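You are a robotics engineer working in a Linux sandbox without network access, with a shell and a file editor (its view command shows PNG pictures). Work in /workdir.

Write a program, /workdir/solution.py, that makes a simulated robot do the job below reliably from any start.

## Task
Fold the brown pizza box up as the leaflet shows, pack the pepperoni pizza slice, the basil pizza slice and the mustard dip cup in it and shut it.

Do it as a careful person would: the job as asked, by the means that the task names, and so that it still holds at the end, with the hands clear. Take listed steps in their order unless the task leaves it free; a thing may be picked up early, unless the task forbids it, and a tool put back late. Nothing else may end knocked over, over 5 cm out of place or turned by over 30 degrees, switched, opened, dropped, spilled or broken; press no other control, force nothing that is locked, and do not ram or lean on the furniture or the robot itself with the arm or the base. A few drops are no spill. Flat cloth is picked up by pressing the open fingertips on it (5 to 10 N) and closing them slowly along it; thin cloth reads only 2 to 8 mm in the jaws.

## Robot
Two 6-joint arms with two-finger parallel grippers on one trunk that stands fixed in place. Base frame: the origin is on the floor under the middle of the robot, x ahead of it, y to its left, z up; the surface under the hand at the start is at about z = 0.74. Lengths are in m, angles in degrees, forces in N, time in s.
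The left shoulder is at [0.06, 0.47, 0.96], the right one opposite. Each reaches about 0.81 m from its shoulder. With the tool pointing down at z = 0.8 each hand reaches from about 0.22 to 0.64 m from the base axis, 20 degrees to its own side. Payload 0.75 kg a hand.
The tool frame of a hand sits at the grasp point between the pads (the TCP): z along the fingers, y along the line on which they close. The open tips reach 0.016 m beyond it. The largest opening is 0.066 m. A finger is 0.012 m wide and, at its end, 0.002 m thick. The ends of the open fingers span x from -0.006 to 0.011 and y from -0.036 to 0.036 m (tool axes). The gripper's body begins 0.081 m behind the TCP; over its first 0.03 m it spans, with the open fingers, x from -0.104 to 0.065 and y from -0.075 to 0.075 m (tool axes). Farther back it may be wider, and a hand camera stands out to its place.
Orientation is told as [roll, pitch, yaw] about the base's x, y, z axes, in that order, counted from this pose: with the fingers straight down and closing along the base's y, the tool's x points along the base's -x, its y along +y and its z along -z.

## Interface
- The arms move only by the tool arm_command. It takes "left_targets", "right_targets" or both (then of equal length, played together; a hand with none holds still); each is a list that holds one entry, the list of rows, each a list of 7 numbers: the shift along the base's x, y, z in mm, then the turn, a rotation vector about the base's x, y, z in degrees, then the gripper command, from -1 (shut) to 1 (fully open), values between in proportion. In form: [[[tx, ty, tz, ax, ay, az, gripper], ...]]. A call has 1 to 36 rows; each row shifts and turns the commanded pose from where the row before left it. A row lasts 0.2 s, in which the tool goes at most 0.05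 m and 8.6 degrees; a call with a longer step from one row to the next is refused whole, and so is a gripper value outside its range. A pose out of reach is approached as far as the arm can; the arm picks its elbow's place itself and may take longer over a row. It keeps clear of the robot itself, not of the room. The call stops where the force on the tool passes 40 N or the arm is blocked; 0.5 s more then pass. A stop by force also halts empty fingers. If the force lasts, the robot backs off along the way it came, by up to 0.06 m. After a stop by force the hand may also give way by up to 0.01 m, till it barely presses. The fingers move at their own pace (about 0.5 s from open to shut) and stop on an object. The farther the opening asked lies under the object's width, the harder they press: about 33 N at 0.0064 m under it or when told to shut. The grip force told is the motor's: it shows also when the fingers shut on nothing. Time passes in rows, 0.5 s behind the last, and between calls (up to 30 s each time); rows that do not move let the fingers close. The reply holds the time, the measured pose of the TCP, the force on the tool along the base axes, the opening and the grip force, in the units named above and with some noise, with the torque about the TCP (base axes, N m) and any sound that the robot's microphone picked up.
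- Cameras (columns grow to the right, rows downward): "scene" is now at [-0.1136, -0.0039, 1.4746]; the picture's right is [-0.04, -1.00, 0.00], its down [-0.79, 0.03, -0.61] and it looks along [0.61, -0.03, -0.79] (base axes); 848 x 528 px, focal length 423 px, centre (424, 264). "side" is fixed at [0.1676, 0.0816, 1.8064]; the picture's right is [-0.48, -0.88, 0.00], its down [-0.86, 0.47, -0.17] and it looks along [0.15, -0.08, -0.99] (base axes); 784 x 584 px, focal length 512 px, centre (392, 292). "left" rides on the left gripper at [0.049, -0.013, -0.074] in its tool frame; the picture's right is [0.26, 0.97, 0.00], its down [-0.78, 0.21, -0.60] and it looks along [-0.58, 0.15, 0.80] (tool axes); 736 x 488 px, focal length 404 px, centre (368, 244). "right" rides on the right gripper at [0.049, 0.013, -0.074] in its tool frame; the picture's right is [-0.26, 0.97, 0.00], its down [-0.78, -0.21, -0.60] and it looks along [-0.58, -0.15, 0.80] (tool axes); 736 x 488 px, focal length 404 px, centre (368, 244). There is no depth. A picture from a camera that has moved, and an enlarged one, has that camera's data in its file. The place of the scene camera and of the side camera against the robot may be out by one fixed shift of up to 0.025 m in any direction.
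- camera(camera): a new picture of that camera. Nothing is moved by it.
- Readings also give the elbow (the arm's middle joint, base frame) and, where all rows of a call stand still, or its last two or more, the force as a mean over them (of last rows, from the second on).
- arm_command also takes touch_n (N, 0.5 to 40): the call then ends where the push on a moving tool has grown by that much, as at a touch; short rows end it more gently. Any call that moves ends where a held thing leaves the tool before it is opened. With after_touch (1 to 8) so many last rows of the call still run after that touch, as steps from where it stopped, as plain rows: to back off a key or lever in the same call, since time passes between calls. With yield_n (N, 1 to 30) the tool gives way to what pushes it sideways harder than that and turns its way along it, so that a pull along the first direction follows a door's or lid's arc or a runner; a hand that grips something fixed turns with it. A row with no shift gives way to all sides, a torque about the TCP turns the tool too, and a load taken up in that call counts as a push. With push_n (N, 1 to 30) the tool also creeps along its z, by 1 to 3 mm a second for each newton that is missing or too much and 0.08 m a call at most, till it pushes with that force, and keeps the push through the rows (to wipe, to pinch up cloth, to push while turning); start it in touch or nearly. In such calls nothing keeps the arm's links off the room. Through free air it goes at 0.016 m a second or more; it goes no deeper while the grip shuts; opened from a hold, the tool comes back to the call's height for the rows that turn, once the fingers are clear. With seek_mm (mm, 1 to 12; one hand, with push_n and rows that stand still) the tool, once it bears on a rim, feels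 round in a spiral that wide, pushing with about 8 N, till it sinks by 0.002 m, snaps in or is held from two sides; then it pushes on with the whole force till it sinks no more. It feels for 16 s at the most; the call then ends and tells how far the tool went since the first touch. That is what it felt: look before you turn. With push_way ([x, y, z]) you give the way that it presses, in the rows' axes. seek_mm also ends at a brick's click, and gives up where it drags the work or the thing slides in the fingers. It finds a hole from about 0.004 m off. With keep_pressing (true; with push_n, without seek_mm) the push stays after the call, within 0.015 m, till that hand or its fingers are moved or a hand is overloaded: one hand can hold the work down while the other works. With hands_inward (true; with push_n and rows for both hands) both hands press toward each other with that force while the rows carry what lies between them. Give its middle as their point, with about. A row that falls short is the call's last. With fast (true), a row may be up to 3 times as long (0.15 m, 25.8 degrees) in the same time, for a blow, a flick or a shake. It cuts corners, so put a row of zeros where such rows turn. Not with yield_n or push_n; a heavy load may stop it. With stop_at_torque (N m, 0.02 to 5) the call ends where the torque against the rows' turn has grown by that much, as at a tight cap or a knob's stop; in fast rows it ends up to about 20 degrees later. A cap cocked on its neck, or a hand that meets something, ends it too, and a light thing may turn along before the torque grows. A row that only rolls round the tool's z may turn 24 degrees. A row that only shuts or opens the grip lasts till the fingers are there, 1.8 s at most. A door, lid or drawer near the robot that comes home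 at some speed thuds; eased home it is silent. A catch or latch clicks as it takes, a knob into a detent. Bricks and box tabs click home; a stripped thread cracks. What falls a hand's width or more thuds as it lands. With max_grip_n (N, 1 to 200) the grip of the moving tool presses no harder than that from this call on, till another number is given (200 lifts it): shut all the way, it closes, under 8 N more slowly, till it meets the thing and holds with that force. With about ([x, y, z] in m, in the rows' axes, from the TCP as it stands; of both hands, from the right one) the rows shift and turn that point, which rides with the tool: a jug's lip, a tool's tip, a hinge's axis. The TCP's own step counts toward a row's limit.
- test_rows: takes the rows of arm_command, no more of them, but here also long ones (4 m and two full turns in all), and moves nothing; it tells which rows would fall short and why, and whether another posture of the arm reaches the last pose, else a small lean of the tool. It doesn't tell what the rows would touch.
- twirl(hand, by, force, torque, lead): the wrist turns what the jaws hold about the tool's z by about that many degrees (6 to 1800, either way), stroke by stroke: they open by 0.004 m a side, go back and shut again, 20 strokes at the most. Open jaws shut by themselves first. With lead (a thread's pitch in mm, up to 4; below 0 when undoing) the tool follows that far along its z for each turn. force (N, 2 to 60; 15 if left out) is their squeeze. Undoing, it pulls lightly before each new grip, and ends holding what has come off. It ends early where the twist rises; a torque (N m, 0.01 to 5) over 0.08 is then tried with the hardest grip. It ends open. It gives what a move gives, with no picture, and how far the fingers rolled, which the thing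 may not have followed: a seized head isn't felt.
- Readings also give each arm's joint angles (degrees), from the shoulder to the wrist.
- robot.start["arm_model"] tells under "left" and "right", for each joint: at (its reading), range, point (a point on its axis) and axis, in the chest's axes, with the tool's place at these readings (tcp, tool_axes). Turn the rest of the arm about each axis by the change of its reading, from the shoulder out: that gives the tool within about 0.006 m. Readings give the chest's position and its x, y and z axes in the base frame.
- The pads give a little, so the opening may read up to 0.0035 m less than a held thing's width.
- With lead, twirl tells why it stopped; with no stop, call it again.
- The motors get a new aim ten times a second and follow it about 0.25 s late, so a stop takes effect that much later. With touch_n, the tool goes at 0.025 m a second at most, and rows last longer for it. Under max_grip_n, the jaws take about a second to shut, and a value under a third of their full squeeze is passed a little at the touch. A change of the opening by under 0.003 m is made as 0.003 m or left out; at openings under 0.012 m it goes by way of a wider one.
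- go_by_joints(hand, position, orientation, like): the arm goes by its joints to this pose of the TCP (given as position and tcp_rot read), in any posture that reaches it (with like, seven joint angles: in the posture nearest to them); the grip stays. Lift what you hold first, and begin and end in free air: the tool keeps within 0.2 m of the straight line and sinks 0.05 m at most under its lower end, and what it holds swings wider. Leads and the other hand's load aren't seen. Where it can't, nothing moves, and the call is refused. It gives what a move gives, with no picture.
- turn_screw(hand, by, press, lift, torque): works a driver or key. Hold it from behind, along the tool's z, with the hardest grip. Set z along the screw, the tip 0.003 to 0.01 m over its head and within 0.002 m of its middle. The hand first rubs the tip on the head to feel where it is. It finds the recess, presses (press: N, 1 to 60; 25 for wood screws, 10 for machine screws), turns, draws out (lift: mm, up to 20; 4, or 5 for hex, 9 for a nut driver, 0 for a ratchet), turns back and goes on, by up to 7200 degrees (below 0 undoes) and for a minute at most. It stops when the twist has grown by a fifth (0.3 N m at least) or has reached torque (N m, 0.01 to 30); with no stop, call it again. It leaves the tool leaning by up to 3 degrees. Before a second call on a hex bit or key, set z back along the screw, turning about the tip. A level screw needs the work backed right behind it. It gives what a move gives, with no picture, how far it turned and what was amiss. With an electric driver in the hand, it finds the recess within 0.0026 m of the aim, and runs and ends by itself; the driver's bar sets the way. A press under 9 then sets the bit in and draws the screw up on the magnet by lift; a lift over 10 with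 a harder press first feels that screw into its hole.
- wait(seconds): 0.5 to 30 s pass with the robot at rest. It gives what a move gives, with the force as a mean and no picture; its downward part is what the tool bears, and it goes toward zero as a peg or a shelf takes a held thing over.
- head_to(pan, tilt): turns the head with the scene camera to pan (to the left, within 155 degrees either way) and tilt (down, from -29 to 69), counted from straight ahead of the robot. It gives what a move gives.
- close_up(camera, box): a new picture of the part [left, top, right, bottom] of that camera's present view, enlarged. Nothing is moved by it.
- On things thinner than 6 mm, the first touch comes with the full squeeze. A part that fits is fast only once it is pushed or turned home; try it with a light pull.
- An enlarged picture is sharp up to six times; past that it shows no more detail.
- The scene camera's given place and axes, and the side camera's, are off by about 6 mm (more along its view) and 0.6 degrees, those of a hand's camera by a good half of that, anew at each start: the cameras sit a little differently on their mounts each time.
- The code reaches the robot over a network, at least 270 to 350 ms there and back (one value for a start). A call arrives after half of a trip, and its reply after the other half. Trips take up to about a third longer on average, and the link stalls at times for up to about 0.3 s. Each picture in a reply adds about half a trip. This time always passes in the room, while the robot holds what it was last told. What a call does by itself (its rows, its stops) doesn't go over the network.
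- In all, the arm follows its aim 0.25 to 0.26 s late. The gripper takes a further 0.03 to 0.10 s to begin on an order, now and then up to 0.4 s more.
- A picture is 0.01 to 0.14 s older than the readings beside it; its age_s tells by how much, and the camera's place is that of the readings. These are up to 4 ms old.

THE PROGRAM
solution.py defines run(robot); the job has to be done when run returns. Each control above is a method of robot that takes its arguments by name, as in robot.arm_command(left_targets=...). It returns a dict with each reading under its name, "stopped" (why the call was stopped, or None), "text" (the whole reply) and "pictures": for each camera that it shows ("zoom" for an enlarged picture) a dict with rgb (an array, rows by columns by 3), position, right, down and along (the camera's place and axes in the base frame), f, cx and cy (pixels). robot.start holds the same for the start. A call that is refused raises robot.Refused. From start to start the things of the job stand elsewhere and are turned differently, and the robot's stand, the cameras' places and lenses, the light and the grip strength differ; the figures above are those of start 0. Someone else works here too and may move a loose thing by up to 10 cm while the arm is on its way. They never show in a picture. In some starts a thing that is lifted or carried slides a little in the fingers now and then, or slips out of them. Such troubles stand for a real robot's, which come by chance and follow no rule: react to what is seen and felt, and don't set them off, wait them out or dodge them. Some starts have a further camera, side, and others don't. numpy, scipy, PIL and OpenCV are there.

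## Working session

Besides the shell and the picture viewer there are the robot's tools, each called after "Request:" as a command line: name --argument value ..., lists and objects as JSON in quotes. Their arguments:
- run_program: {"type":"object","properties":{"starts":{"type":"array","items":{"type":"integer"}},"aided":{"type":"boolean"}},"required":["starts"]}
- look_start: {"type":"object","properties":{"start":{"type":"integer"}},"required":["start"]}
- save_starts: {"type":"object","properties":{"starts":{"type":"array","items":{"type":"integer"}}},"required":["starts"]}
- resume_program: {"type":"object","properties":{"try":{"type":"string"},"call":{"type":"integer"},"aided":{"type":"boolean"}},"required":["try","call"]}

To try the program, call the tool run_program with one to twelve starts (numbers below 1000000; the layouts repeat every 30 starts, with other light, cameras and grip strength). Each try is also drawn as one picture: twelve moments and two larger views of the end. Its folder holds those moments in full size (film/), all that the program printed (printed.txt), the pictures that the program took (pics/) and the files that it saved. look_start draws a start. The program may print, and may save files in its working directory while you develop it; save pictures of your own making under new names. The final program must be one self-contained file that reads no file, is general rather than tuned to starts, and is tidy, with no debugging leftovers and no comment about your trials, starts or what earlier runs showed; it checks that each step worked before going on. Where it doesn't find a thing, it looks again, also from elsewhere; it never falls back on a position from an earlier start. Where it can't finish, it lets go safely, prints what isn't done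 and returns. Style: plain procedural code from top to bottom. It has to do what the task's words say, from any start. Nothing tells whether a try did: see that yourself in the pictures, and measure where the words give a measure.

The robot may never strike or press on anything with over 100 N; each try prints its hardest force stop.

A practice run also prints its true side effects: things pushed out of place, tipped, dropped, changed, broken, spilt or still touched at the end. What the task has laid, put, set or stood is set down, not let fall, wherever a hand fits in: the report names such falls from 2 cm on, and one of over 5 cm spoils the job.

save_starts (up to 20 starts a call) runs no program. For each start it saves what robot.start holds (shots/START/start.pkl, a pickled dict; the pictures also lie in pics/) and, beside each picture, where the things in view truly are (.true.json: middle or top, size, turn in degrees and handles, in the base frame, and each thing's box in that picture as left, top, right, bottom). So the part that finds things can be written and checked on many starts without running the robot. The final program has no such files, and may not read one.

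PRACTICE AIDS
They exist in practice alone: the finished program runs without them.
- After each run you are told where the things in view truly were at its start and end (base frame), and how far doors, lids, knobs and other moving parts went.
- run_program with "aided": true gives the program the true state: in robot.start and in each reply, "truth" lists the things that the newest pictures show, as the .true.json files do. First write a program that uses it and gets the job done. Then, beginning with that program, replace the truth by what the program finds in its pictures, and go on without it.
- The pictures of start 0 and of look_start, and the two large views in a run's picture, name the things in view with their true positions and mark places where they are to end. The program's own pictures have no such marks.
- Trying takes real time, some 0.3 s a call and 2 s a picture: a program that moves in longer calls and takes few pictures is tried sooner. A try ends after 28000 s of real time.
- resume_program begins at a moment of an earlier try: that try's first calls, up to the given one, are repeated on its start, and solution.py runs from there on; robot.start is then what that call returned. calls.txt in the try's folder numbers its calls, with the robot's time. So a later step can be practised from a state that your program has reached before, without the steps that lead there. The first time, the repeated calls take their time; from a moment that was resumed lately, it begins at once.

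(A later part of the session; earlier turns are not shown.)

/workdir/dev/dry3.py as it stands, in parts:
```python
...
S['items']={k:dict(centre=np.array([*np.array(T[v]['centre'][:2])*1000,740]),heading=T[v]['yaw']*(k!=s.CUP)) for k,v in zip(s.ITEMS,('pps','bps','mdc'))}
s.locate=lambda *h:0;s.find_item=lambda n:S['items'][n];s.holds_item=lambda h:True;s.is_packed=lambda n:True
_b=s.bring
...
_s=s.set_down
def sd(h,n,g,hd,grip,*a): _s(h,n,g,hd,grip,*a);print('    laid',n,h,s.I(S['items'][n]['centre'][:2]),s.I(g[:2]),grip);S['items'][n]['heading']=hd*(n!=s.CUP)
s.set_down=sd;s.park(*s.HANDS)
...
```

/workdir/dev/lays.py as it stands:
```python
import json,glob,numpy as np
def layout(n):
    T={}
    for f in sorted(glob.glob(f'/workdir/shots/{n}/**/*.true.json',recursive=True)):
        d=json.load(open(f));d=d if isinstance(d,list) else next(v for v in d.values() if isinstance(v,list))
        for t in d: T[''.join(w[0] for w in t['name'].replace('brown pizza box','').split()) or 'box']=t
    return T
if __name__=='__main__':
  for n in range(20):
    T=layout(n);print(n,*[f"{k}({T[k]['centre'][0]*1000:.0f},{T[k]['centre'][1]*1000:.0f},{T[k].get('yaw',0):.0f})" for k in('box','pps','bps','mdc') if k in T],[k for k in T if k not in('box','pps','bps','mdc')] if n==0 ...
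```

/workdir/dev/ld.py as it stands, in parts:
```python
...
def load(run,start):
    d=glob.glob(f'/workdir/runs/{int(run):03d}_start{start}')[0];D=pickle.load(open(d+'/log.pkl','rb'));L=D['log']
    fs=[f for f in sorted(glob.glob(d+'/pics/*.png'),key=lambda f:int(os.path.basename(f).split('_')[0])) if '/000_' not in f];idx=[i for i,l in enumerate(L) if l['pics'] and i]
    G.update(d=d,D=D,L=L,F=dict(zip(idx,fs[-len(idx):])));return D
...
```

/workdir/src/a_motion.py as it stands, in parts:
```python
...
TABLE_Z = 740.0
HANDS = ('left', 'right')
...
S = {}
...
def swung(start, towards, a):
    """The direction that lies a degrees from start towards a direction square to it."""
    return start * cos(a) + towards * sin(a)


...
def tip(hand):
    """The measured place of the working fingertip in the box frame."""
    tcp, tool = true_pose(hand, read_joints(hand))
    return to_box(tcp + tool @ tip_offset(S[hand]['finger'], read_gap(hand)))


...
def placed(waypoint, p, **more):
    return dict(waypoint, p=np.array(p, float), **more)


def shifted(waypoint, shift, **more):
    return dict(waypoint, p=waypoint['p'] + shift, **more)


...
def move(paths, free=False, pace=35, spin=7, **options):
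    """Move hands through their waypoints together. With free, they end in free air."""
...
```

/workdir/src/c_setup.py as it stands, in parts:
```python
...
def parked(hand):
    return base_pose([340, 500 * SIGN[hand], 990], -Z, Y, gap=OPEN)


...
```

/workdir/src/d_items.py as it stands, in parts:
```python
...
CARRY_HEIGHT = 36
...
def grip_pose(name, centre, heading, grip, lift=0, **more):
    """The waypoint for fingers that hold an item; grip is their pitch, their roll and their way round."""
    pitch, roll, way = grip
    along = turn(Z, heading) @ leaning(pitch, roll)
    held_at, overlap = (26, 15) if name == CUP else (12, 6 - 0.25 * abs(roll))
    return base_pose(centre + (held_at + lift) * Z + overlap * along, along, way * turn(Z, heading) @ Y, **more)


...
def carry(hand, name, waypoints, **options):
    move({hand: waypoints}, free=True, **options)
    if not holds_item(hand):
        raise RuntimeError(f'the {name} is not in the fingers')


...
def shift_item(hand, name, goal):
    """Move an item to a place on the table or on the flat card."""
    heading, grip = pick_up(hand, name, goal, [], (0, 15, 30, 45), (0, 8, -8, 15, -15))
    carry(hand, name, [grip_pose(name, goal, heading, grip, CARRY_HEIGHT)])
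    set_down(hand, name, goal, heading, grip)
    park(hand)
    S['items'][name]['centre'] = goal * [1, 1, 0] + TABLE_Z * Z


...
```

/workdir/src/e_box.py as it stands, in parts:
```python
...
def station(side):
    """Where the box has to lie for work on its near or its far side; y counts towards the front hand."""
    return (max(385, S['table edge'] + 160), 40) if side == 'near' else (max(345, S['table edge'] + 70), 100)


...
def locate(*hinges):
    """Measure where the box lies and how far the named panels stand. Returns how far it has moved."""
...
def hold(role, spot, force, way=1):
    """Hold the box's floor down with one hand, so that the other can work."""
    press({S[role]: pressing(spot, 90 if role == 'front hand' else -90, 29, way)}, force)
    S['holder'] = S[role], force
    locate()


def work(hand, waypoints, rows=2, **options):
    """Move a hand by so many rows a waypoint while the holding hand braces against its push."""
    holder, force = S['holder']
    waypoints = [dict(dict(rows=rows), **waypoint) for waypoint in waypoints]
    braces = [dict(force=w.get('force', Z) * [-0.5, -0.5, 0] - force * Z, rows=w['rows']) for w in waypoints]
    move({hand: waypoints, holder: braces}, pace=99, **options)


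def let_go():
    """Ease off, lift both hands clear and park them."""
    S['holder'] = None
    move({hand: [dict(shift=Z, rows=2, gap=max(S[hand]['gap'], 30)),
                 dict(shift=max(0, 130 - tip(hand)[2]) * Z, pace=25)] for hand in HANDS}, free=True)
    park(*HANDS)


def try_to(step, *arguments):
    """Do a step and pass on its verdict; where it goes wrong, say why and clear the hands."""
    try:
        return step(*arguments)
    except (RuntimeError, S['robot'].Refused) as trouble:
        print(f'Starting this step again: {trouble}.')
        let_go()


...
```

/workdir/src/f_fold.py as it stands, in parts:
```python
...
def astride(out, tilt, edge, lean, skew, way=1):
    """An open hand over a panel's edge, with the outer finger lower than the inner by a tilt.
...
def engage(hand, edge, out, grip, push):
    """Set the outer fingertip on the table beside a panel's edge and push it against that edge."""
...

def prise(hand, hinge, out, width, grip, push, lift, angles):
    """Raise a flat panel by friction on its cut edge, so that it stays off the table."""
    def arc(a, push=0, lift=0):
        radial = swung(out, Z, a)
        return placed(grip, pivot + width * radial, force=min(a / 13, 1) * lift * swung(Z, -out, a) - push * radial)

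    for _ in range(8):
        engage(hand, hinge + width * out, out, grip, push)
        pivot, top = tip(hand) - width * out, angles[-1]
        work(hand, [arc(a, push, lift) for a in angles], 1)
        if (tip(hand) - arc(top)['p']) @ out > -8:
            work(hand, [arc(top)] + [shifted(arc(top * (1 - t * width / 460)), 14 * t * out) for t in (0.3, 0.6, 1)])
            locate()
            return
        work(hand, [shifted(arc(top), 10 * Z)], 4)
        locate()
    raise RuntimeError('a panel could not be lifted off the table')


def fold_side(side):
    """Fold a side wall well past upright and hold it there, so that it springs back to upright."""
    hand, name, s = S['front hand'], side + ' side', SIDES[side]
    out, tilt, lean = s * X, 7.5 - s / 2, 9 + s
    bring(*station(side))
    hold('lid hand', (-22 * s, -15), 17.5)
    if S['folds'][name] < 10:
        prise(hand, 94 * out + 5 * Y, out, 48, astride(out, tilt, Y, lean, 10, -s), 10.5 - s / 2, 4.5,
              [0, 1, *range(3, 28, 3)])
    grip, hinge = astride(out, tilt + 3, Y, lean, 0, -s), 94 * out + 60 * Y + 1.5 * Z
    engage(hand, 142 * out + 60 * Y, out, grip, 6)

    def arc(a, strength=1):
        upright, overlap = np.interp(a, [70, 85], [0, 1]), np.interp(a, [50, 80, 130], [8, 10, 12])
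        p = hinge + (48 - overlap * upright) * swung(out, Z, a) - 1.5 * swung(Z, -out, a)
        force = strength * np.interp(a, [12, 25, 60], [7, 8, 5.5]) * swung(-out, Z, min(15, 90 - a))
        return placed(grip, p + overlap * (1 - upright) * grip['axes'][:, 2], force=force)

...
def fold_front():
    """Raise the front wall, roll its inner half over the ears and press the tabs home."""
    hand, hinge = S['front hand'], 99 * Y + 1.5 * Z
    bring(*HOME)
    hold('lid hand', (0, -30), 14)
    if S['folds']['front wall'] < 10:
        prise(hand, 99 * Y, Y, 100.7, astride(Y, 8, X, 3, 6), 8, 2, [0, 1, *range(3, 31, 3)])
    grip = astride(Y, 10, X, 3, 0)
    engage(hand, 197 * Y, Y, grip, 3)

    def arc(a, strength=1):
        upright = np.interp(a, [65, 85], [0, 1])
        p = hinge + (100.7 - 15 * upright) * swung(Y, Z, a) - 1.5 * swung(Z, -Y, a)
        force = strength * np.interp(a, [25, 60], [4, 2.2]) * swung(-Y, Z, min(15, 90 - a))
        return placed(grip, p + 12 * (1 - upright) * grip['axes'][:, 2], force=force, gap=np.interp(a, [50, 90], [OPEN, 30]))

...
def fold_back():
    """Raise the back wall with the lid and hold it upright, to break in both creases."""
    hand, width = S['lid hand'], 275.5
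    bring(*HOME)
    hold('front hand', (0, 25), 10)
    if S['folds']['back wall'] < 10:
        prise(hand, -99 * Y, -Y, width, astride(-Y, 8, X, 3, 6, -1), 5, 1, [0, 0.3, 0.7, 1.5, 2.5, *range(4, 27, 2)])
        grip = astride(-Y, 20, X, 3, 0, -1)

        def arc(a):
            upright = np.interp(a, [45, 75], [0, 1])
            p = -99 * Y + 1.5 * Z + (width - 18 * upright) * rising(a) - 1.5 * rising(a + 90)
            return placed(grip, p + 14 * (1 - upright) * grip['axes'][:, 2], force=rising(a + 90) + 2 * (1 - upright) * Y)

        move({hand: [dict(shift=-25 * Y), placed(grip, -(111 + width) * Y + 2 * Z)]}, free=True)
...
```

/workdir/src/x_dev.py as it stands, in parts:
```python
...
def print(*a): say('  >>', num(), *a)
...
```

```bash
cd /workdir; python3 - <<'E'
s=open('src/f_fold.py').read()
a=s.index('def prise');b=s.index('def fold_side')
s=s[:a]+'''def prise(hand, name, hinge, out, width, grip, push, lift, top):
    """Raise a flat panel by friction on its cut edge, till it stays off the table and a finger fits under it."""
    def arc(a, push=0, lift=0):
        radial = swung(out, Z, a)
        return placed(grip, pivot + width * radial, force=min(a / 13, 1) * lift * swung(Z, -out, a) - push * radial)

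    angles = [0, 0.3, 0.7, 1.5, 2.5, *range(4, top + 1, 2)] if width > 200 else [0, 1, *range(3, top + 1, 3)]
    for _ in range(8):
        if S['folds'][name] > 4:
            return
        engage(hand, hinge + width * out, out, grip, push)
        pivot = tip(hand) - width * out
        work(hand, [arc(a, push, lift) for a in angles], 1)
        work(hand, [arc(top)] + [shifted(arc(top * (1 - t * width / 460)), 16 * t * out) for t in (0.3, 0.6, 1)])
        locate(name)
    if S['folds'][name] <= 4:
        raise RuntimeError(f'the {name} could not be lifted off the table')


'''+s[b:]
s=s.replace('''    if S['folds'][name] < 10:
        prise(hand, 94 * out + 5 * Y, out, 48, astride(out, tilt, Y, lean, 10, -s), 10.5 - s / 2, 4.5,
              [0, 1, *range(3, 28, 3)])
''','''    prise(hand, name, 94 * out + 5 * Y, out, 48, astride(out, tilt, Y, lean, 10, -s), 10.5 - s / 2, 4.5, 27)
''')
s=s.replace('''    if S['folds']['front wall'] < 10:
        prise(hand, 99 * Y, Y, 100.7, astride(Y, 8, X, 3, 6), 8, 2, [0, 1, *range(3, 31, 3)])
''','''    prise(hand, 'front wall', 99 * Y, Y, 100.7, astride(Y, 8, X, 3, 6), 8, 2, 30)
''')
s=s.replace('''prise(hand, -99 * Y, -Y, width, astride(-Y, 8, X, 3, 6, -1), 5, 1, [0, 0.3, 0.7, 1.5, 2.5, *range(4, 27, 2)])''','''prise(hand, 'lid', -99 * Y, -Y, width, astride(-Y, 8, X, 3, 6, -1), 5, 1, 34)''')
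s=s.replace("hold('front hand', (0, 25), 10)","hold('front hand', (0, 25), 10, -1)")
open('src/f_fold.py','w').write(s)
s=open('src/e_box.py').read()
a=s.index('def let_go');b=s.index('def try_to')
s=s[:a]+'''def let_go():
    """Ease off, lift the hands clear and park them; a holding hand goes last."""
    holder, S['holder'] = S['holder'] and S['holder'][0], None
    for hands in ([hand for hand in HANDS if hand != holder], [holder] if holder else []):
        if hands:
            move({hand: [dict(shift=Z, rows=2, gap=max(S[hand]['gap'], 30)),
                         dict(shift=max(0, 130 - tip(hand)[2]) * Z, pace=25), dict(parked(hand), pace=45)]
                  for hand in hands}, free=True)


'''+s[b:]
s=s.replace("max(385, S","max(395, S")
open('src/e_box.py','w').write(s)
E
./mk; export Q=1; for a in "0" "3 280" "6 240" "11 300" "19 220" ; do echo "## $a"; python3 dev/dry3.py $a; done 2>&1 | cut -c1-190
```

```text
## 0
    laid pepperoni slice left (351 388) (560 400) (0, 0, 1)
    laid dip cup right (506 -392) (350 0) (0, 0, 1)
    laid dip cup left (350 0) (340 480) (0, 0, 1)
Traceback (most recent call last):
  File "/workdir/dev/dry3.py", line 18, in <module>
    t=time.process_time();ok=step(*args)
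                             ~~~~^^^^^^^
  File "/workdir/solution.py", line 1018, in fold_side
    prise(hand, name, 94 * out + 5 * Y, out, 48, astride(out, tilt, Y, lean, 10, -s), 10.5 - s / 2, 4.5, 27)
    ~~~~~^^^^^^^^^^^^^^^^^^^^^^^^^^^^^^^^^^^^^^^^^^^^^^^^^^^^^^^^^^^^^^^^^^^^^^^^^^^^^^^^^^^^^^^^^^^^^^^^^^^
  File "/workdir/solution.py", line 1009, in prise
    raise RuntimeError(f'the {name} could not be lifted off the table')
RuntimeError: the near side could not be lifted off the table
## 3 280
/workdir/solution.py:967: RuntimeWarning: divide by zero encountered in scalar divide
  drag(S['origin'] + (goal - S['origin']) * min(1, 110 / distance), S['yaw'] - np.clip(S['yaw'], -30, 30))
    laid pepperoni slice left (454 358) (520 460) (0, 0, -1)
    laid pepperoni slice left (520 460) (380 0) (0, 0, -1)
    laid pepperoni slice right (380 0) (400 -500) (0, 0, -1)
pick_up:730<shift_item:760<try_to:912 LEAFLET 651
pick_up:737<shift_item:760<try_to:912 LEAFLET 660
pick_up:738<shift_item:760<try_to:912 LEAFLET 666
pick_up:739<shift_item:760<try_to:912 LEAFLET 666
carry:745<pick_up:740<shift_item:760 LEAFLET 645
carry:745<shift_item:761<try_to:912 LEAFLET 693
    laid basil slice left (664 381) (380 0) (15, 0, -1)
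    laid basil slice right (380 0) (560 -560) (0, 0, -1)
Traceback (most recent call last):
  File "/workdir/dev/dry3.py", line 18, in <module>
    t=time.process_time();ok=step(*args)
                             ~~~~^^^^^^^
  File "/workdir/solution.py", line 1018, in fold_side
    prise(hand, name, 94 * out + 5 * Y, out, 48, astride(out, tilt, Y, lean, 10, -s), 10.5 - s / 2, 4.5, 27)
    ~~~~~^^^^^^^^^^^^^^^^^^^^^^^^^^^^^^^^^^^^^^^^^^^^^^^^^^^^^^^^^^^^^^^^^^^^^^^^^^^^^^^^^^^^^^^^^^^^^^^^^^^
  File "/workdir/solution.py", line 1009, in prise
    raise RuntimeError(f'the {name} could not be lifted off the table')
RuntimeError: the near side could not be lifted off the table
## 6 240
    laid pepperoni slice left (331 443) (350 0) (0, 0, 1)
carry:745<shift_item:761<try_to:912 LEAFLET 580
    laid pepperoni slice right (350 0) (560 -400) (0, 0, -1)
pick_up:730<shift_item:760<try_to:912 LEAFLET 600
pick_up:737<shift_item:760<try_to:912 LEAFLET 609
pick_up:738<shift_item:760<try_to:912 LEAFLET 615
pick_up:739<shift_item:760<try_to:912 LEAFLET 615
carry:745<pick_up:740<shift_item:760 LEAFLET 615
carry:745<shift_item:761<try_to:912 LEAFLET 608
    laid basil slice left (584 385) (350 0) (0, 0, -1)
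    laid basil slice right (350 0) (340 -520) (0, 0, 1)
Traceback (most recent call last):
  File "/workdir/dev/dry3.py", line 18, in <module>
    t=time.process_time();ok=step(*args)
                             ~~~~^^^^^^^
  File "/workdir/solution.py", line 1018, in fold_side
    prise(hand, name, 94 * out + 5 * Y, out, 48, astride(out, tilt, Y, lean, 10, -s), 10.5 - s / 2, 4.5, 27)
    ~~~~~^^^^^^^^^^^^^^^^^^^^^^^^^^^^^^^^^^^^^^^^^^^^^^^^^^^^^^^^^^^^^^^^^^^^^^^^^^^^^^^^^^^^^^^^^^^^^^^^^^^
  File "/workdir/solution.py", line 1009, in prise
    raise RuntimeError(f'the {name} could not be lifted off the table')
RuntimeError: the near side could not be lifted off the table
## 11 300
    laid basil slice left (623 433) (560 500) (0, 0, -1)
    laid dip cup right (355 -419) (400 0) (0, 0, 1)
    laid dip cup left (400 0) (460 380) (0, 0, 1)
Traceback (most recent call last):
  File "/workdir/dev/dry3.py", line 18, in <module>
    t=time.process_time();ok=step(*args)
                             ~~~~^^^^^^^
  File "/workdir/solution.py", line 1018, in fold_side
    prise(hand, name, 94 * out + 5 * Y, out, 48, astride(out, tilt, Y, lean, 10, -s), 10.5 - s / 2, 4.5, 27)
    ~~~~~^^^^^^^^^^^^^^^^^^^^^^^^^^^^^^^^^^^^^^^^^^^^^^^^^^^^^^^^^^^^^^^^^^^^^^^^^^^^^^^^^^^^^^^^^^^^^^^^^^^
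  File "/workdir/solution.py", line 1009, in prise
    raise RuntimeError(f'the {name} could not be lifted off the table')
RuntimeError: the near side could not be lifted off the table
## 19 220
    laid dip cup right (349 -309) (340 -480) (0, 0, 1)
    laid dip cup right (340 -480) (350 0) (0, 0, 1)
    laid dip cup left (350 0) (400 380) (0, 0, 1)
Traceback (most recent call last):
  File "/workdir/dev/dry3.py", line 18, in <module>
    t=time.process_time();ok=step(*args)
                             ~~~~^^^^^^^
  File "/workdir/solution.py", line 1018, in fold_side
    prise(hand, name, 94 * out + 5 * Y, out, 48, astride(out, tilt, Y, lean, 10, -s), 10.5 - s / 2, 4.5, 27)
    ~~~~~^^^^^^^^^^^^^^^^^^^^^^^^^^^^^^^^^^^^^^^^^^^^^^^^^^^^^^^^^^^^^^^^^^^^^^^^^^^^^^^^^^^^^^^^^^^^^^^^^^^
  File "/workdir/solution.py", line 1009, in prise
    raise RuntimeError(f'the {name} could not be lifted off the table')
RuntimeError: the near side could not be lifted off the table
```

```bash
cd /workdir; python3 - <<'E'
s=open('src/d_items.py').read()
s=s.replace('''    carry(hand, name, [grip_pose(name, goal, heading, grip, CARRY_HEIGHT)])
''','''    start = S['items'][name]['centre']
    corner = np.array([goal[0], start[1], TABLE_Z] if goal[0] < start[0] else [start[0], goal[1], TABLE_Z])
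    carry(hand, name, [grip_pose(name, place, heading, grip, CARRY_HEIGHT) for place in (corner, goal)])
''')
open('src/d_items.py','w').write(s)
s=open('src/e_box.py').read()
s=s.replace("* min(1, 110 / distance)","* 110 / max(110, distance)")
open('src/e_box.py','w').write(s)
s=open('dev/dry3.py').read()
s=s.replace("s.locate=lambda *h:0;","s.locate=lambda *h:[S['folds'].update({k:max(8,S['folds'][k])}) for k in h] and 0 or 0;")
s=s.replace("print('    laid'","'L' in os.environ and print('    laid'")
open('dev/dry3.py','w').write(s)
E
./mk; export Q=1; (for a in "3 280" "6 240" "11 300" "0 220 10 0 4" "0 220 -10 0 -4" ; do echo "## $a"; python3 dev/dry3.py $a; done > /tmp/a.txt 2>&1 &  for a in "0 220 0 10 -4" "0 220 0 -10 4" "0 300 8 -8 -4"  "0 300 8 -8 4" "13 264"; do echo "## $a"; python3 dev/dry3.py $a; done > /tmp/b.txt 2>&1; wait); cat /tmp/a.txt /tmp/b.txt | cut -c1-170
```

```text
## 3 280
pick_up:730<shift_item:760<try_to:914 LEAFLET 651
pick_up:737<shift_item:760<try_to:914 LEAFLET 660
pick_up:738<shift_item:760<try_to:914 LEAFLET 666
pick_up:739<shift_item:760<try_to:914 LEAFLET 666
carry:745<pick_up:740<shift_item:760 LEAFLET 645
carry:745<shift_item:763<try_to:914 LEAFLET 637
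## 6 240
pick_up:730<shift_item:760<try_to:914 LEAFLET 600
pick_up:737<shift_item:760<try_to:914 LEAFLET 609
pick_up:738<shift_item:760<try_to:914 LEAFLET 615
pick_up:739<shift_item:760<try_to:914 LEAFLET 615
carry:745<pick_up:740<shift_item:760 LEAFLET 615
carry:745<shift_item:763<try_to:914 LEAFLET 608
## 11 300
## 0 220 10 0 4
pinch_and_bend:1049<fold_ear:1072<<module>:18 right miss 0 q (39 50 18 2 70 -60)..(47 73 62 2 92 115)
pinch_and_bend:1053<fold_ear:1072<<module>:18 right miss 0 q (45 49 18 2 72 42)..(47 73 57 2 92 115)
pinch_and_bend:1047<fold_wing:1192<<module>:18 LEAFLET 582
pinch_and_bend:1048<fold_wing:1192<<module>:18 LEAFLET 582
pinch_and_bend:1049<fold_wing:1192<<module>:18 LEAFLET 582
## 0 220 -10 0 -4
engage:990<fold_side:1022<<module>:18 LOW 0
engage:992<fold_side:1022<<module>:18 LOW 0
pinch_and_bend:1049<fold_wing:1192<<module>:18 right miss 0 q (36 -14 102 10 35 21)..(51 14 140 37 81 172)
pinch_and_bend:1053<fold_wing:1192<<module>:18 right miss 0 q (36 -15 102 10 52 138)..(51 14 120 28 81 172)
carry:745<set_down:753<sd:14 left miss 0 q (60 63 30 -0 81 -34)..(60 66 33 -0 87 -34)
set_down:754<sd:14<pack:1247 left miss 0 q (60 66 33 -0 80 -34)..(60 67 34 -0 81 -34)
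set_down:755<sd:14<pack:1247 left miss 0 q (60 63 26 -0 80 -34)..(60 67 34 -0 91 -34)
let_go:906<pack:1248<<module>:18 left miss 1 q (-6 -13 11 -0 70 -34)..(60 67 116 0 102 -3)
## 0 220 0 10 -4
pinch_and_bend:1049<fold_wing:1192<<module>:18 right miss 0 q (36 -12 98 10 35 21)..(51 16 137 37 82 173)
pinch_and_bend:1053<fold_wing:1192<<module>:18 right miss 0 q (36 -13 98 10 53 138)..(51 16 117 28 82 173)
carry:745<pack:1241<<module>:18 LEAFLET 577
## 0 220 0 -10 4
engage:990<fold_side:1022<<module>:18 LOW 0
engage:992<fold_side:1022<<module>:18 LOW 0
## 0 300 8 -8 -4
engage:990<fold_side:1022<<module>:18 LEAFLET 576
engage:992<fold_side:1022<<module>:18 LEAFLET 576
pinch_and_bend:1049<fold_wing:1192<<module>:18 right miss 0 q (33 -13 99 11 37 16)..(48 16 138 39 83 171)
pinch_and_bend:1053<fold_wing:1192<<module>:18 right miss 0 q (33 -14 99 10 53 134)..(48 16 119 27 83 171)
## 0 300 8 -8 4
pinch_and_bend:1049<fold_ear:1072<<module>:18 right miss 0 q (39 49 30 2 69 -60)..(46 67 65 2 86 115)
pinch_and_bend:1053<fold_ear:1072<<module>:18 right miss 0 q (45 47 30 2 71 41)..(46 67 61 2 86 115)
pinch_and_bend:1047<fold_wing:1192<<module>:18 LEAFLET 580
pinch_and_bend:1048<fold_wing:1192<<module>:18 LEAFLET 580
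pinch_and_bend:1049<fold_wing:1192<<module>:18 LEAFLET 580
## 13 264
press:879<drag:947<bring:969 LEAFLET 591
press:882<drag:947<bring:969 LEAFLET 595
drag:954<bring:969<make_room:1306 LEAFLET 595
pick_up:730<shift_item:760<try_to:914 LEAFLET 704
pick_up:737<shift_item:760<try_to:914 LEAFLET 713
pick_up:738<shift_item:760<try_to:914 LEAFLET 719
pick_up:739<shift_item:760<try_to:914 LEAFLET 719
carry:745<pick_up:740<shift_item:760 LEAFLET 719
carry:745<shift_item:763<try_to:914 LEAFLET 712
carry:745<pack:1241<<module>:18 LEAFLET 618
```

```bash
cd /workdir; python3 -c "
import pickle;m=pickle.load(open('shots/0/start.pkl','rb'))['arm_model'];print(m['left']['range'])"; echo 'LAST=9' > /tmp/l.py; ./mk /tmp/l.py
```

```text
[[-175.0, 175.0], [-104.0, 70.0], [0.0, 0.0], [2.0, 178.0], [-175.0, 175.0], [-105.0, 126.0], [-175.0, 175.0]]
```

Request:
run_program --starts '[0,1,3,7,11,18]' --aided true

```text
start 0: the program ran to its end; ended at 503 s after 213 calls; force stops 3, the hardest at 42 N; side effects: none; picture: runs/055_start0/film.png
truly, at the start (base frame, m): brown pizza box middle [0.387, 0.065, 0.741], turned 176.0 degrees; pepperoni pizza slice middle [0.351, 0.388, 0.75], turned -86.0 degrees; brown pizza box inside top [0.386, 0.063, 0.743], turned 176.0 degrees; basil pizza slice middle [0.444, 0.413, 0.75], turned 85.0 degrees; mustard dip cup middle [0.506, -0.392, 0.754], turned 157.0 degrees; brown pizza box right back ear middle [0.259, -0.049, 0.741], turned to 0.0 degrees (shut 90.0, open 0.0); brown pizza box back wall middle [0.377, -0.058, 0.741], turned to -0.0 degrees (shut 90.0, open 0.0); brown pizza box right lid wing middle [0.26, -0.171, 0.741], turned to 0.0 degrees (shut 90.0, open 0.0); brown pizza box right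 side middle [0.269, 0.074, 0.741], turned to 0.0 degrees (shut 90.0, open 0.0); brown pizza box lid middle [0.368, -0.176, 0.741], turned to 0.0 degrees (shut 90.0, open 0.0); brown pizza box left back ear middle [0.495, -0.067, 0.741], turned to 0.0 degrees (shut 90.0, open 0.0); brown pizza box inner wall middle [0.4, 0.242, 0.741], turned to 0.0 degrees (shut 90.0, open 0.0); brown pizza box wall top middle [0.398, 0.215, 0.741], turned to -0.0 degrees (shut 90.0, open 0.0); brown pizza box front wall middle [0.396, 0.188, 0.741], turned to -0.0 degrees (shut 90.0, open 0.0); brown pizza box left lid wing middle [0.476, -0.188, 0.741], turned to 0.0 degrees (shut 90.0, open 0.0); brown pizza box lid flap middle [0.359, -0.289, 0.741], turned to 0.0 degrees (shut 90.0, open 0.0)
truly, at the end (base frame, m): brown pizza box middle [0.412, 0.054, 0.742], turned 173.0 degrees; pepperoni pizza slice middle [0.342, 0.54, 0.75], turned -86.0 degrees; brown pizza box inside top [0.411, 0.052, 0.743], turned 173.0 degrees; basil pizza slice middle [0.444, 0.413, 0.75], turned 85.0 degrees; mustard dip cup middle [0.555, 0.383, 0.754], turned 155.0 degrees; brown pizza box lid flap middle [0.367, -0.298, 0.742], turned to 0.0 degrees (shut 90.0, open 0.0); brown pizza box inner wall middle [0.434, 0.23, 0.742], turned to 1.3 degrees (shut 90.0, open 0.0); brown pizza box right front ear middle [0.334, 0.189, 0.766], turned to 4.8 degrees (shut 90.0, open 0.0); brown pizza box wall top middle [0.43, 0.203, 0.742], turned to 0.8 degrees (shut 90.0, open 0.0); brown pizza box lid middle [0.381, -0.185, 0.741], turned to 0.0 degrees (shut 90.0, open 0.0); brown pizza box left lid wing middle [0.489, -0.202, 0.742], turned to 0.0 degrees (shut 90.0, open 0.0); brown pizza box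 right lid wing middle [0.274, -0.175, 0.742], turned to 0.0 degrees (shut 90.0, open 0.0); brown pizza box front wall middle [0.427, 0.176, 0.741], turned to -0.0 degrees (shut 90.0, open 0.0)
truly, parts that move: brown pizza box right back ear turns from 90 (shut) to 0 (open) degrees: 0 at the start, -38.9 to 0 on the way, -19.2 at the end; brown pizza box back wall turns from 90 (shut) to 0 (open) degrees: -0 at the start, -0 to 2.6 on the way, -0 at the end; brown pizza box right lid wing turns from 90 (shut) to 0 (open) degrees: 0 at the start, 0 to 0 on the way, 0 at the end; brown pizza box right side turns from 90 (shut) to 0 (open) degrees: 0 at the start, 0 to 150 on the way, 85.1 at the end; brown pizza box lid turns from 90 (shut) to 0 (open) degrees: 0 at the start, 0 to 0 on the way, 0 at the end; brown pizza box left back ear turns from 90 (shut) to 0 (open) degrees: 0 at the start, -55.2 to 0 on the way, -26.3 at the end; brown pizza box inner wall turns from 90 (shut) to 0 (open) degrees: 0 at the start, 0 to 3.2 on the way, 1.3 at the end; brown pizza box wall top turns from 90 (shut) to 0 (open) degrees: -0 at the start, -0 to 9 on the way, 0.8 at the end

start 1: the program ran to its end; ended at 671 s after 268 calls; force stops 3, the hardest at 42 N; side effects: none; picture: runs/055_start1/film.png
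truly, at the start (base frame, m): brown pizza box middle [0.459, 0.085, 0.741], turned 166.0 degrees; pepperoni pizza slice middle [0.437, 0.397, 0.75], turned -123.0 degrees; brown pizza box inside top [0.459, 0.083, 0.743], turned 166.0 degrees; basil pizza slice middle [0.594, 0.357, 0.75], turned -77.0 degrees; mustard dip cup middle [0.518, -0.459, 0.754], turned 115.0 degrees; brown pizza box right lid wing middle [0.295, -0.126, 0.741], turned to 0.0 degrees (shut 90.0, open 0.0); brown pizza box lid middle [0.401, -0.149, 0.741], turned to 0.0 degrees (shut 90.0, open 0.0); brown pizza box right back ear middle [0.315, -0.006, 0.741], turned to 0.0 degrees (shut 90.0, open 0.0); brown pizza box back wall middle [0.429, -0.035, 0.741], turned to -0.0 degrees (shut 90.0, open 0.0); brown pizza box right front ear middle [0.375, 0.235, 0.741], turned to -0.0 degrees (shut 90.0, open 0.0); brown pizza box lid flap middle [0.373, -0.259, 0.741], turned to 0.0 degrees (shut 90.0, open 0.0); brown pizza box left lid wing middle [0.505, -0.179, 0.741], turned to 0.0 degrees (shut 90.0, open 0.0); brown pizza box left back ear middle [0.544, -0.063, 0.741], turned to 0.0 degrees (shut 90.0, open 0.0); brown pizza box right side middle [0.345, 0.114, 0.741], turned to 0.0 degrees (shut 90.0, open 0.0); brown pizza box wall top middle [0.496, 0.231, 0.741], turned to -0.0 degrees (shut 90.0, open 0.0); brown pizza box front wall middle [0.489, 0.204, 0.741], turned to -0.0 degrees (shut 90.0, open 0.0)
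truly, at the end (base frame, m): brown pizza box middle [0.417, 0.055, 0.742], turned 170.0 degrees; pepperoni pizza slice middle [0.437, 0.397, 0.75], turned -123.0 degrees; brown pizza box inside top [0.416, 0.053, 0.743], turned 170.0 degrees; basil pizza slice middle [0.594, 0.357, 0.75], turned -77.0 degrees; mustard dip cup middle [0.349, 0.48, 0.754], turned 117.0 degrees; brown pizza box lid flap middle [0.354, -0.294, 0.742], turned to 0.1 degrees (shut 90.0, open 0.0); brown pizza box right front ear middle [0.347, 0.194, 0.766], turned to 4.0 degrees (shut 90.0, open 0.0); brown pizza box inner wall middle [0.448, 0.23, 0.743], turned to 1.4 degrees (shut 90.0, open 0.0); brown pizza box wall top middle [0.443, 0.203, 0.742], turned to 1.3 degrees (shut 90.0, open 0.0); brown pizza box lid middle [0.374, -0.183, 0.741], turned to 0.0 degrees (shut 90.0, open 0.0); brown pizza box left lid wing middle [0.48, -0.205, 0.742], turned to 0.1 degrees (shut 90.0, open 0.0); brown pizza box front wall middle [0.438, 0.176, 0.742], turned to -0.6 degrees (shut 90.0, open 0.0); brown pizza box right lid wing middle [0.267, -0.167, 0.742], turned to 0.1 degrees (shut 90.0, open 0.0)
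truly, parts that move: brown pizza box right lid wing turns from 90 (shut) to 0 (open) degrees: 0 at the start, 0 to 0.1 on the way, 0.1 at the end; brown pizza box lid turns from 90 (shut) to 0 (open) degrees: 0 at the start, 0 to 0 on the way, 0 at the end; brown pizza box right back ear turns from 90 (shut) to 0 (open) degrees: 0 at the start, -55.7 to 0 on the way, -27.6 at the end; brown pizza box back wall turns from 90 (shut) to 0 (open) degrees: -0 at the start, -0 to 1.8 on the way, 0.1 at the end; brown pizza box right front ear turns from 90 (shut) to 0 (open) degrees: -0 at the start, -55.7 to 14.7 on the way, 4 at the end; brown pizza box lid flap turns from 90 (shut) to 0 (open) degrees: 0 at the start, 0 to 0.1 on the way, 0.1 at the end; brown pizza box left lid wing turns from 90 (shut) to 0 (open) degrees: 0 at the start, 0 to 0.1 on the way, 0.1 at the end; brown pizza box left back ear turns from 90 (shut) to 0 (open) degrees: 0 at the start, -59.6 to 0 on the way, -31 at the end

start 3: the program ran to its end; ended at 638 s after 270 calls; force stops 3, the hardest at 43 N; side effects: none; picture: runs/055_start3/film.png
truly, at the start (base frame, m): brown pizza box middle [0.444, -0.094, 0.741], turned 28.0 degrees; pepperoni pizza slice middle [0.454, 0.358, 0.75], turned 146.0 degrees; brown pizza box inside top [0.443, -0.093, 0.743], turned 28.0 degrees; basil pizza slice middle [0.664, 0.381, 0.75], turned 179.0 degrees; mustard dip cup middle [0.5, -0.41, 0.754], turned -117.0 degrees; brown pizza box right lid wing middle [0.426, 0.173, 0.741], turned to 0.0 degrees (shut 90.0, open 0.0); brown pizza box lid middle [0.331, 0.119, 0.741], turned to -0.0 degrees (shut 90.0, open 0.0); brown pizza box lid flap middle [0.278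, 0.22, 0.741], turned to 0.0 degrees (shut 90.0, open 0.0); brown pizza box left back ear middle [0.282, -0.041, 0.741], turned to 0.0 degrees (shut 90.0, open 0.0); brown pizza box left side middle [0.339, -0.149, 0.741], turned to 0.0 degrees (shut 90.0, open 0.0); brown pizza box back wall middle [0.386, 0.015, 0.741], turned to -0.0 degrees (shut 90.0, open 0.0); brown pizza box right back ear middle [0.491, 0.069, 0.741], turned to 0.0 degrees (shut 90.0, open 0.0); brown pizza box left lid wing middle [0.234, 0.072, 0.741], turned to 0.0 degrees (shut 90.0, open 0.0); brown pizza box left front ear middle [0.398, -0.26, 0.741], turned to -0.0 degrees (shut 90.0, open 0.0); brown pizza box front wall middle [0.502, -0.203, 0.741], turned to -0.0 degrees (shut 90.0, open 0.0); brown pizza box wall top middle [0.514, -0.227, 0.741], turned to -0.0 degrees (shut 90.0, open 0.0)
truly, at the end (base frame, m): brown pizza box middle [0.408, -0.052, 0.742], turned 12.0 degrees; pepperoni pizza slice middle [0.379, -0.48, 0.75], turned 146.0 degrees; brown pizza box inside top [0.408, -0.05, 0.743], turned 12.0 degrees; basil pizza slice middle [0.56, -0.518, 0.75], turned 180.0 degrees; mustard dip cup middle [0.5, -0.41, 0.754], turned -117.0 degrees; brown pizza box lid flap middle [0.333, 0.295, 0.742], turned to 0.1 degrees (shut 90.0, open 0.0); brown pizza box left front ear middle [0.343, -0.194, 0.766], turned to 3.0 degrees (shut 90.0, open 0.0); brown pizza box inner wall middle [0.446, -0.226, 0.743], turned to 1.3 degrees (shut 90.0, open 0.0); brown pizza box wall top middle [0.44, -0.199, 0.742], turned to 1.1 degrees (shut 90.0, open 0.0); brown pizza box right lid wing middle [0.462, 0.21, 0.742], turned to 0.1 degrees (shut 90.0, open 0.0); brown pizza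 box lid middle [0.357, 0.184, 0.741], turned to 0.0 degrees (shut 90.0, open 0.0); brown pizza box front wall middle [0.435, -0.173, 0.742], turned to 0.0 degrees (shut 90.0, open 0.0); brown pizza box left lid wing middle [0.25, 0.164, 0.742], turned to 0.1 degrees (shut 90.0, open 0.0)
truly, parts that move: brown pizza box right lid wing turns from 90 (shut) to 0 (open) degrees: 0 at the start, 0 to 0.1 on the way, 0.1 at the end; brown pizza box lid turns from 90 (shut) to 0 (open) degrees: -0 at the start, -0 to -0 on the way, 0 at the end; brown pizza box lid flap turns from 90 (shut) to 0 (open) degrees: 0 at the start, 0 to 0.1 on the way, 0.1 at the end; brown pizza box left back ear turns from 90 (shut) to 0 (open) degrees: 0 at the start, -44 to 0 on the way, -21.2 at the end; brown pizza box left side turns from 90 (shut) to 0 (open) degrees: 0 at the start, 0 to 151.1 on the way, 85.1 at the end; brown pizza box back wall turns from 90 (shut) to 0 (open) degrees: -0 at the start, -0 to 1.9 on the way, -0 at the end; brown pizza box right back ear turns from 90 (shut) to 0 (open) degrees: 0 at the start, -65.2 to 0.1 on the way, -32 at the end; brown pizza box left lid wing turns from 90 (shut) to 0 (open) degrees: 0 at the start, 0 to 0.1 on the way, 0.1 at the end

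start 7: the program ran to its end; ended at 838 s after 330 calls; force stops 0; side effects: none; picture: runs/055_start7/film.png
truly, at the start (base frame, m): brown pizza box middle [0.465, 0.116, 0.741], turned 167.0 degrees; pepperoni pizza slice middle [0.421, 0.442, 0.75], turned -107.0 degrees; brown pizza box inside top [0.464, 0.114, 0.743], turned 167.0 degrees; basil pizza slice middle [0.681, 0.48, 0.75], turned -128.0 degrees; mustard dip cup middle [0.501, -0.364, 0.754], turned 20.0 degrees; brown pizza box right front ear middle [0.378, 0.264, 0.741], turned to -0.0 degrees (shut 90.0, open 0.0); brown pizza box inner wall middle [0.505, 0.289, 0.741], turned to 0.0 degrees (shut 90.0, open 0.0); brown pizza box wall top middle [0.499, 0.262, 0.741], turned to -0.0 degrees (shut 90.0, open 0.0); brown pizza box front wall middle [0.492, 0.236, 0.741], turned to -0.0 degrees (shut 90.0, open 0.0); brown pizza box right side middle [0.35, 0.142, 0.741], turned to 0.0 degrees (shut 90.0, open 0.0); brown pizza box left front ear middle [0.608, 0.211, 0.741], turned to -0.0 degrees (shut 90.0, open 0.0); brown pizza box left side middle [0.58, 0.089, 0.741], turned to 0.0 degrees (shut 90.0, open 0.0); brown pizza box lid flap middle [0.385, -0.23, 0.741], turned to 0.0 degrees (shut 90.0, open 0.0); brown pizza box right back ear middle [0.322, 0.022, 0.741], turned to 0.0 degrees (shut 90.0, open 0.0)
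truly, at the end (base frame, m): brown pizza box middle [0.374, 0.015, 0.741], turned 180.0 degrees; pepperoni pizza slice middle [0.421, 0.442, 0.75], turned -107.0 degrees; brown pizza box inside top [0.374, 0.013, 0.743], turned 180.0 degrees; basil pizza slice middle [0.565, 0.461, 0.75], turned -127.0 degrees; mustard dip cup middle [0.341, 0.564, 0.754], turned 23.0 degrees; brown pizza box lid flap middle [0.373, -0.223, 0.954], turned to 1.4 degrees (shut 90.0, open 0.0); brown pizza box lid middle [0.373, -0.167, 0.855], turned to 18.7 degrees (shut 90.0, open 0.0); brown pizza box right lid wing middle [0.265, -0.168, 0.858], turned to 0.2 degrees (shut 90.0, open 0.0); brown pizza box left lid wing middle [0.481, -0.169, 0.858], turned to 0.2 degrees (shut 90.0, open 0.0); brown pizza box wall top middle [0.375, 0.111, 0.79], turned to 87.2 degrees (shut 90.0, open 0.0)
truly, parts that move: brown pizza box right front ear turns from 90 (shut) to 0 (open) degrees: -0 at the start, -59.3 to 162.8 on the way, 89.6 at the end; brown pizza box inner wall turns from 90 (shut) to 0 (open) degrees: 0 at the start, -0.5 to 103 on the way, 91.9 at the end; brown pizza box wall top turns from 90 (shut) to 0 (open) degrees: -0 at the start, -0.8 to 97.2 on the way, 87.2 at the end; brown pizza box front wall turns from 90 (shut) to 0 (open) degrees: -0 at the start, -0 to 90.4 on the way, 89.4 at the end; brown pizza box right side turns from 90 (shut) to 0 (open) degrees: 0 at the start, 0 to 155.4 on the way, 89.7 at the end; brown pizza box left front ear turns from 90 (shut) to 0 (open) degrees: -0 at the start, -62.4 to 161.9 on the way, 89.6 at the end; brown pizza box left side turns from 90 (shut) to 0 (open) degrees: 0 at the start, 0 to 155 on the way, 89.9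 at the end; brown pizza box lid flap turns from 90 (shut) to 0 (open) degrees: 0 at the start, 0 to 1.9 on the way, 1.4 at the end

start 11: the program ran to its end; ended at 583 s after 239 calls; force stops 3, the hardest at 43 N; side effects: none; picture: runs/055_start11/film.png
truly, at the start (base frame, m): brown pizza box middle [0.449, 0.218, 0.741], turned 161.0 degrees; pepperoni pizza slice middle [0.383, 0.497, 0.75], turned 116.0 degrees; brown pizza box inside top [0.449, 0.216, 0.743], turned 161.0 degrees; basil pizza slice middle [0.623, 0.433, 0.75], turned -111.0 degrees; mustard dip cup middle [0.355, -0.419, 0.754], turned 40.0 degrees; brown pizza box lid middle [0.371, -0.01, 0.741], turned to 0.0 degrees (shut 90.0, open 0.0); brown pizza box right lid wing middle [0.268, 0.022, 0.741], turned to 0.0 degrees (shut 90.0, open 0.0); brown pizza box lid flap middle [0.335, -0.118, 0.741], turned to 0.0 degrees (shut 90.0, open 0.0); brown pizza box back wall middle [0.409, 0.101, 0.741], turned to -0.0 degrees (shut 90.0, open 0.0); brown pizza box left lid wing middle [0.473, -0.048, 0.741], turned to 0.0 degrees (shut 90.0, open 0.0); brown pizza box right back ear middle [0.298, 0.14, 0.741], turned to 0.0 degrees (shut 90.0, open 0.0); brown pizza box left back ear middle [0.521, 0.064, 0.741], turned to 0.0 degrees (shut 90.0, open 0.0); brown pizza box right side middle [0.338, 0.256, 0.741], turned to 0.0 degrees (shut 90.0, open 0.0); brown pizza box right front ear middle [0.378, 0.374, 0.741], turned to -0.0 degrees (shut 90.0, open 0.0); brown pizza box front wall middle [0.489, 0.335, 0.741], turned to -0.0 degrees (shut 90.0, open 0.0); brown pizza box wall top middle [0.498, 0.361, 0.741], turned to -0.0 degrees (shut 90.0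, open 0.0)
truly, at the end (base frame, m): brown pizza box middle [0.416, 0.058, 0.742], turned 172.0 degrees; pepperoni pizza slice middle [0.383, 0.497, 0.75], turned 116.0 degrees; brown pizza box inside top [0.416, 0.056, 0.743], turned 172.0 degrees; basil pizza slice middle [0.561, 0.505, 0.75], turned -111.0 degrees; mustard dip cup middle [0.477, 0.385, 0.754], turned 42.0 degrees; brown pizza box lid flap middle [0.367, -0.293, 0.742], turned to 0.1 degrees (shut 90.0, open 0.0); brown pizza box inner wall middle [0.44, 0.234, 0.743], turned to 1.3 degrees (shut 90.0, open 0.0); brown pizza box right front ear middle [0.34, 0.195, 0.766], turned to 3.5 degrees (shut 90.0, open 0.0); brown pizza box wall top middle [0.437, 0.207, 0.742], turned to 1.1 degrees (shut 90.0, open 0.0); brown pizza box lid middle [0.383, -0.181, 0.741], turned to 0.0 degrees (shut 90.0, open 0.0); brown pizza box left lid wing middle [0.49, -0.199, 0.742], turned to 0.1 degrees (shut 90.0, open 0.0); brown pizza box right lid wing middle [0.275, -0.169, 0.742], turned to 0.0 degrees (shut 90.0, open 0.0); brown pizza box front wall middle [0.433, 0.18, 0.741], turned to -0.0 degrees (shut 90.0, open 0.0)
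truly, parts that move: brown pizza box lid turns from 90 (shut) to 0 (open) degrees: 0 at the start, 0 to 0 on the way, 0 at the end; brown pizza box right lid wing turns from 90 (shut) to 0 (open) degrees: 0 at the start, 0 to 0 on the way, 0 at the end; brown pizza box lid flap turns from 90 (shut) to 0 (open) degrees: 0 at the start, 0 to 0.1 on the way, 0.1 at the end; brown pizza box back wall turns from 90 (shut) to 0 (open) degrees: -0 at the start, -0 to 2.4 on the way, -0 at the end; brown pizza box left lid wing turns from 90 (shut) to 0 (open) degrees: 0 at the start, 0 to 0.1 on the way, 0.1 at the end; brown pizza box right back ear turns from 90 (shut) to 0 (open) degrees: 0 at the start, -51.2 to 0 on the way, -25.4 at the end; brown pizza box left back ear turns from 90 (shut) to 0 (open) degrees: 0 at the start, -54.9 to 0 on the way, -27.7 at the end; brown pizza box right side turns from 90 (shut) to 0 (open) degrees: 0 at the start, 0 to 153.1 on the way, 85.8 at the end

start 18: the program ran to its end; ended at 715 s after 305 calls; force stops 2, the hardest at 42 N; side effects: none; picture: runs/055_start18/film.png
truly, at the start (base frame, m): brown pizza box middle [0.429, 0.035, 0.741], turned 161.0 degrees; pepperoni pizza slice middle [0.512, 0.31, 0.75], turned 3.0 degrees; brown pizza box inside top [0.429, 0.033, 0.743], turned 161.0 degrees; basil pizza slice middle [0.681, 0.401, 0.75], turned -68.0 degrees; mustard dip cup middle [0.541, -0.357, 0.754], turned 24.0 degrees; brown pizza box right back ear middle [0.278, -0.043, 0.741], turned to 0.0 degrees (shut 90.0, open 0.0); brown pizza box right lid wing middle [0.247, -0.161, 0.741], turned to 0.0 degrees (shut 90.0, open 0.0); brown pizza box back wall middle [0.389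, -0.082, 0.741], turned to -0.0 degrees (shut 90.0, open 0.0); brown pizza box right front ear middle [0.358, 0.191, 0.741], turned to -0.0 degrees (shut 90.0, open 0.0); brown pizza box right side middle [0.318, 0.073, 0.741], turned to 0.0 degrees (shut 90.0, open 0.0); brown pizza box lid middle [0.351, -0.193, 0.741], turned to 0.0 degrees (shut 90.0, open 0.0); brown pizza box wall top middle [0.478, 0.177, 0.741], turned to -0.0 degrees (shut 90.0, open 0.0); brown pizza box inner wall middle [0.487, 0.203, 0.741], turned to 0.0 degrees (shut 90.0, open 0.0); brown pizza box front wall middle [0.47, 0.151, 0.741], turned to -0.0 degrees (shut 90.0, open 0.0); brown pizza box left back ear middle [0.501, -0.12, 0.741], turned to 0.0 degrees (shut 90.0, open 0.0); brown pizza box lid flap middle [0.314, -0.301, 0.741], turned to 0.0 degrees (shut 90.0, open 0.0)
truly, at the end (base frame, m): brown pizza box middle [0.372, 0.064, 0.742], turned 156.0 degrees; pepperoni pizza slice middle [0.5, 0.391, 0.75], turned 4.0 degrees; brown pizza box inside top [0.371, 0.062, 0.743], turned 156.0 degrees; basil pizza slice middle [0.572, 0.532, 0.75], turned -67.0 degrees; mustard dip cup middle [0.342, 0.395, 0.754], turned 26.0 degrees; brown pizza box right front ear middle [0.343, 0.212, 0.766], turned to 16.7 degrees (shut 90.0, open 0.0); brown pizza box lid flap middle [0.227, -0.26, 0.742], turned to 0.0 degrees (shut 90.0, open 0.0); brown pizza box inner wall middle [0.445, 0.226, 0.743], turned to 1.3 degrees (shut 90.0, open 0.0); brown pizza box wall top middle [0.434, 0.201, 0.742], turned to 1.2 degrees (shut 90.0, open 0.0); brown pizza box left lid wing middle [0.371, -0.204, 0.742], turned to 0.0 degrees (shut 90.0, open 0.0); brown pizza box front wall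 middle [0.422, 0.176, 0.741], turned to -0.0 degrees (shut 90.0, open 0.0); brown pizza box lid middle [0.273, -0.156, 0.741], turned to -0.0 degrees (shut 90.0, open 0.0)
truly, parts that move: brown pizza box right back ear turns from 90 (shut) to 0 (open) degrees: 0 at the start, -46.6 to 0 on the way, -21.9 at the end; brown pizza box right lid wing turns from 90 (shut) to 0 (open) degrees: 0 at the start, 0 to 0.1 on the way, 0 at the end; brown pizza box back wall turns from 90 (shut) to 0 (open) degrees: -0 at the start, -0.1 to 2.3 on the way, 0 at the end; brown pizza box right front ear turns from 90 (shut) to 0 (open) degrees: -0 at the start, -46.6 to 31.3 on the way, 16.7 at the end; brown pizza box right side turns from 90 (shut) to 0 (open) degrees: 0 at the start, 0 to 151.7 on the way, 86.2 at the end; brown pizza box lid turns from 90 (shut) to 0 (open) degrees: 0 at the start, 0 to 0.2 on the way, -0 at the end; brown pizza box wall top turns from 90 (shut) to 0 (open) degrees: -0 at the start, -0 to 8 on the way, 1.2 at the end; brown pizza box inner wall turns from 90 (shut) to 0 (open) degrees: 0 at the start, 0 to 1.5 on the way, 1.3 at the end
```

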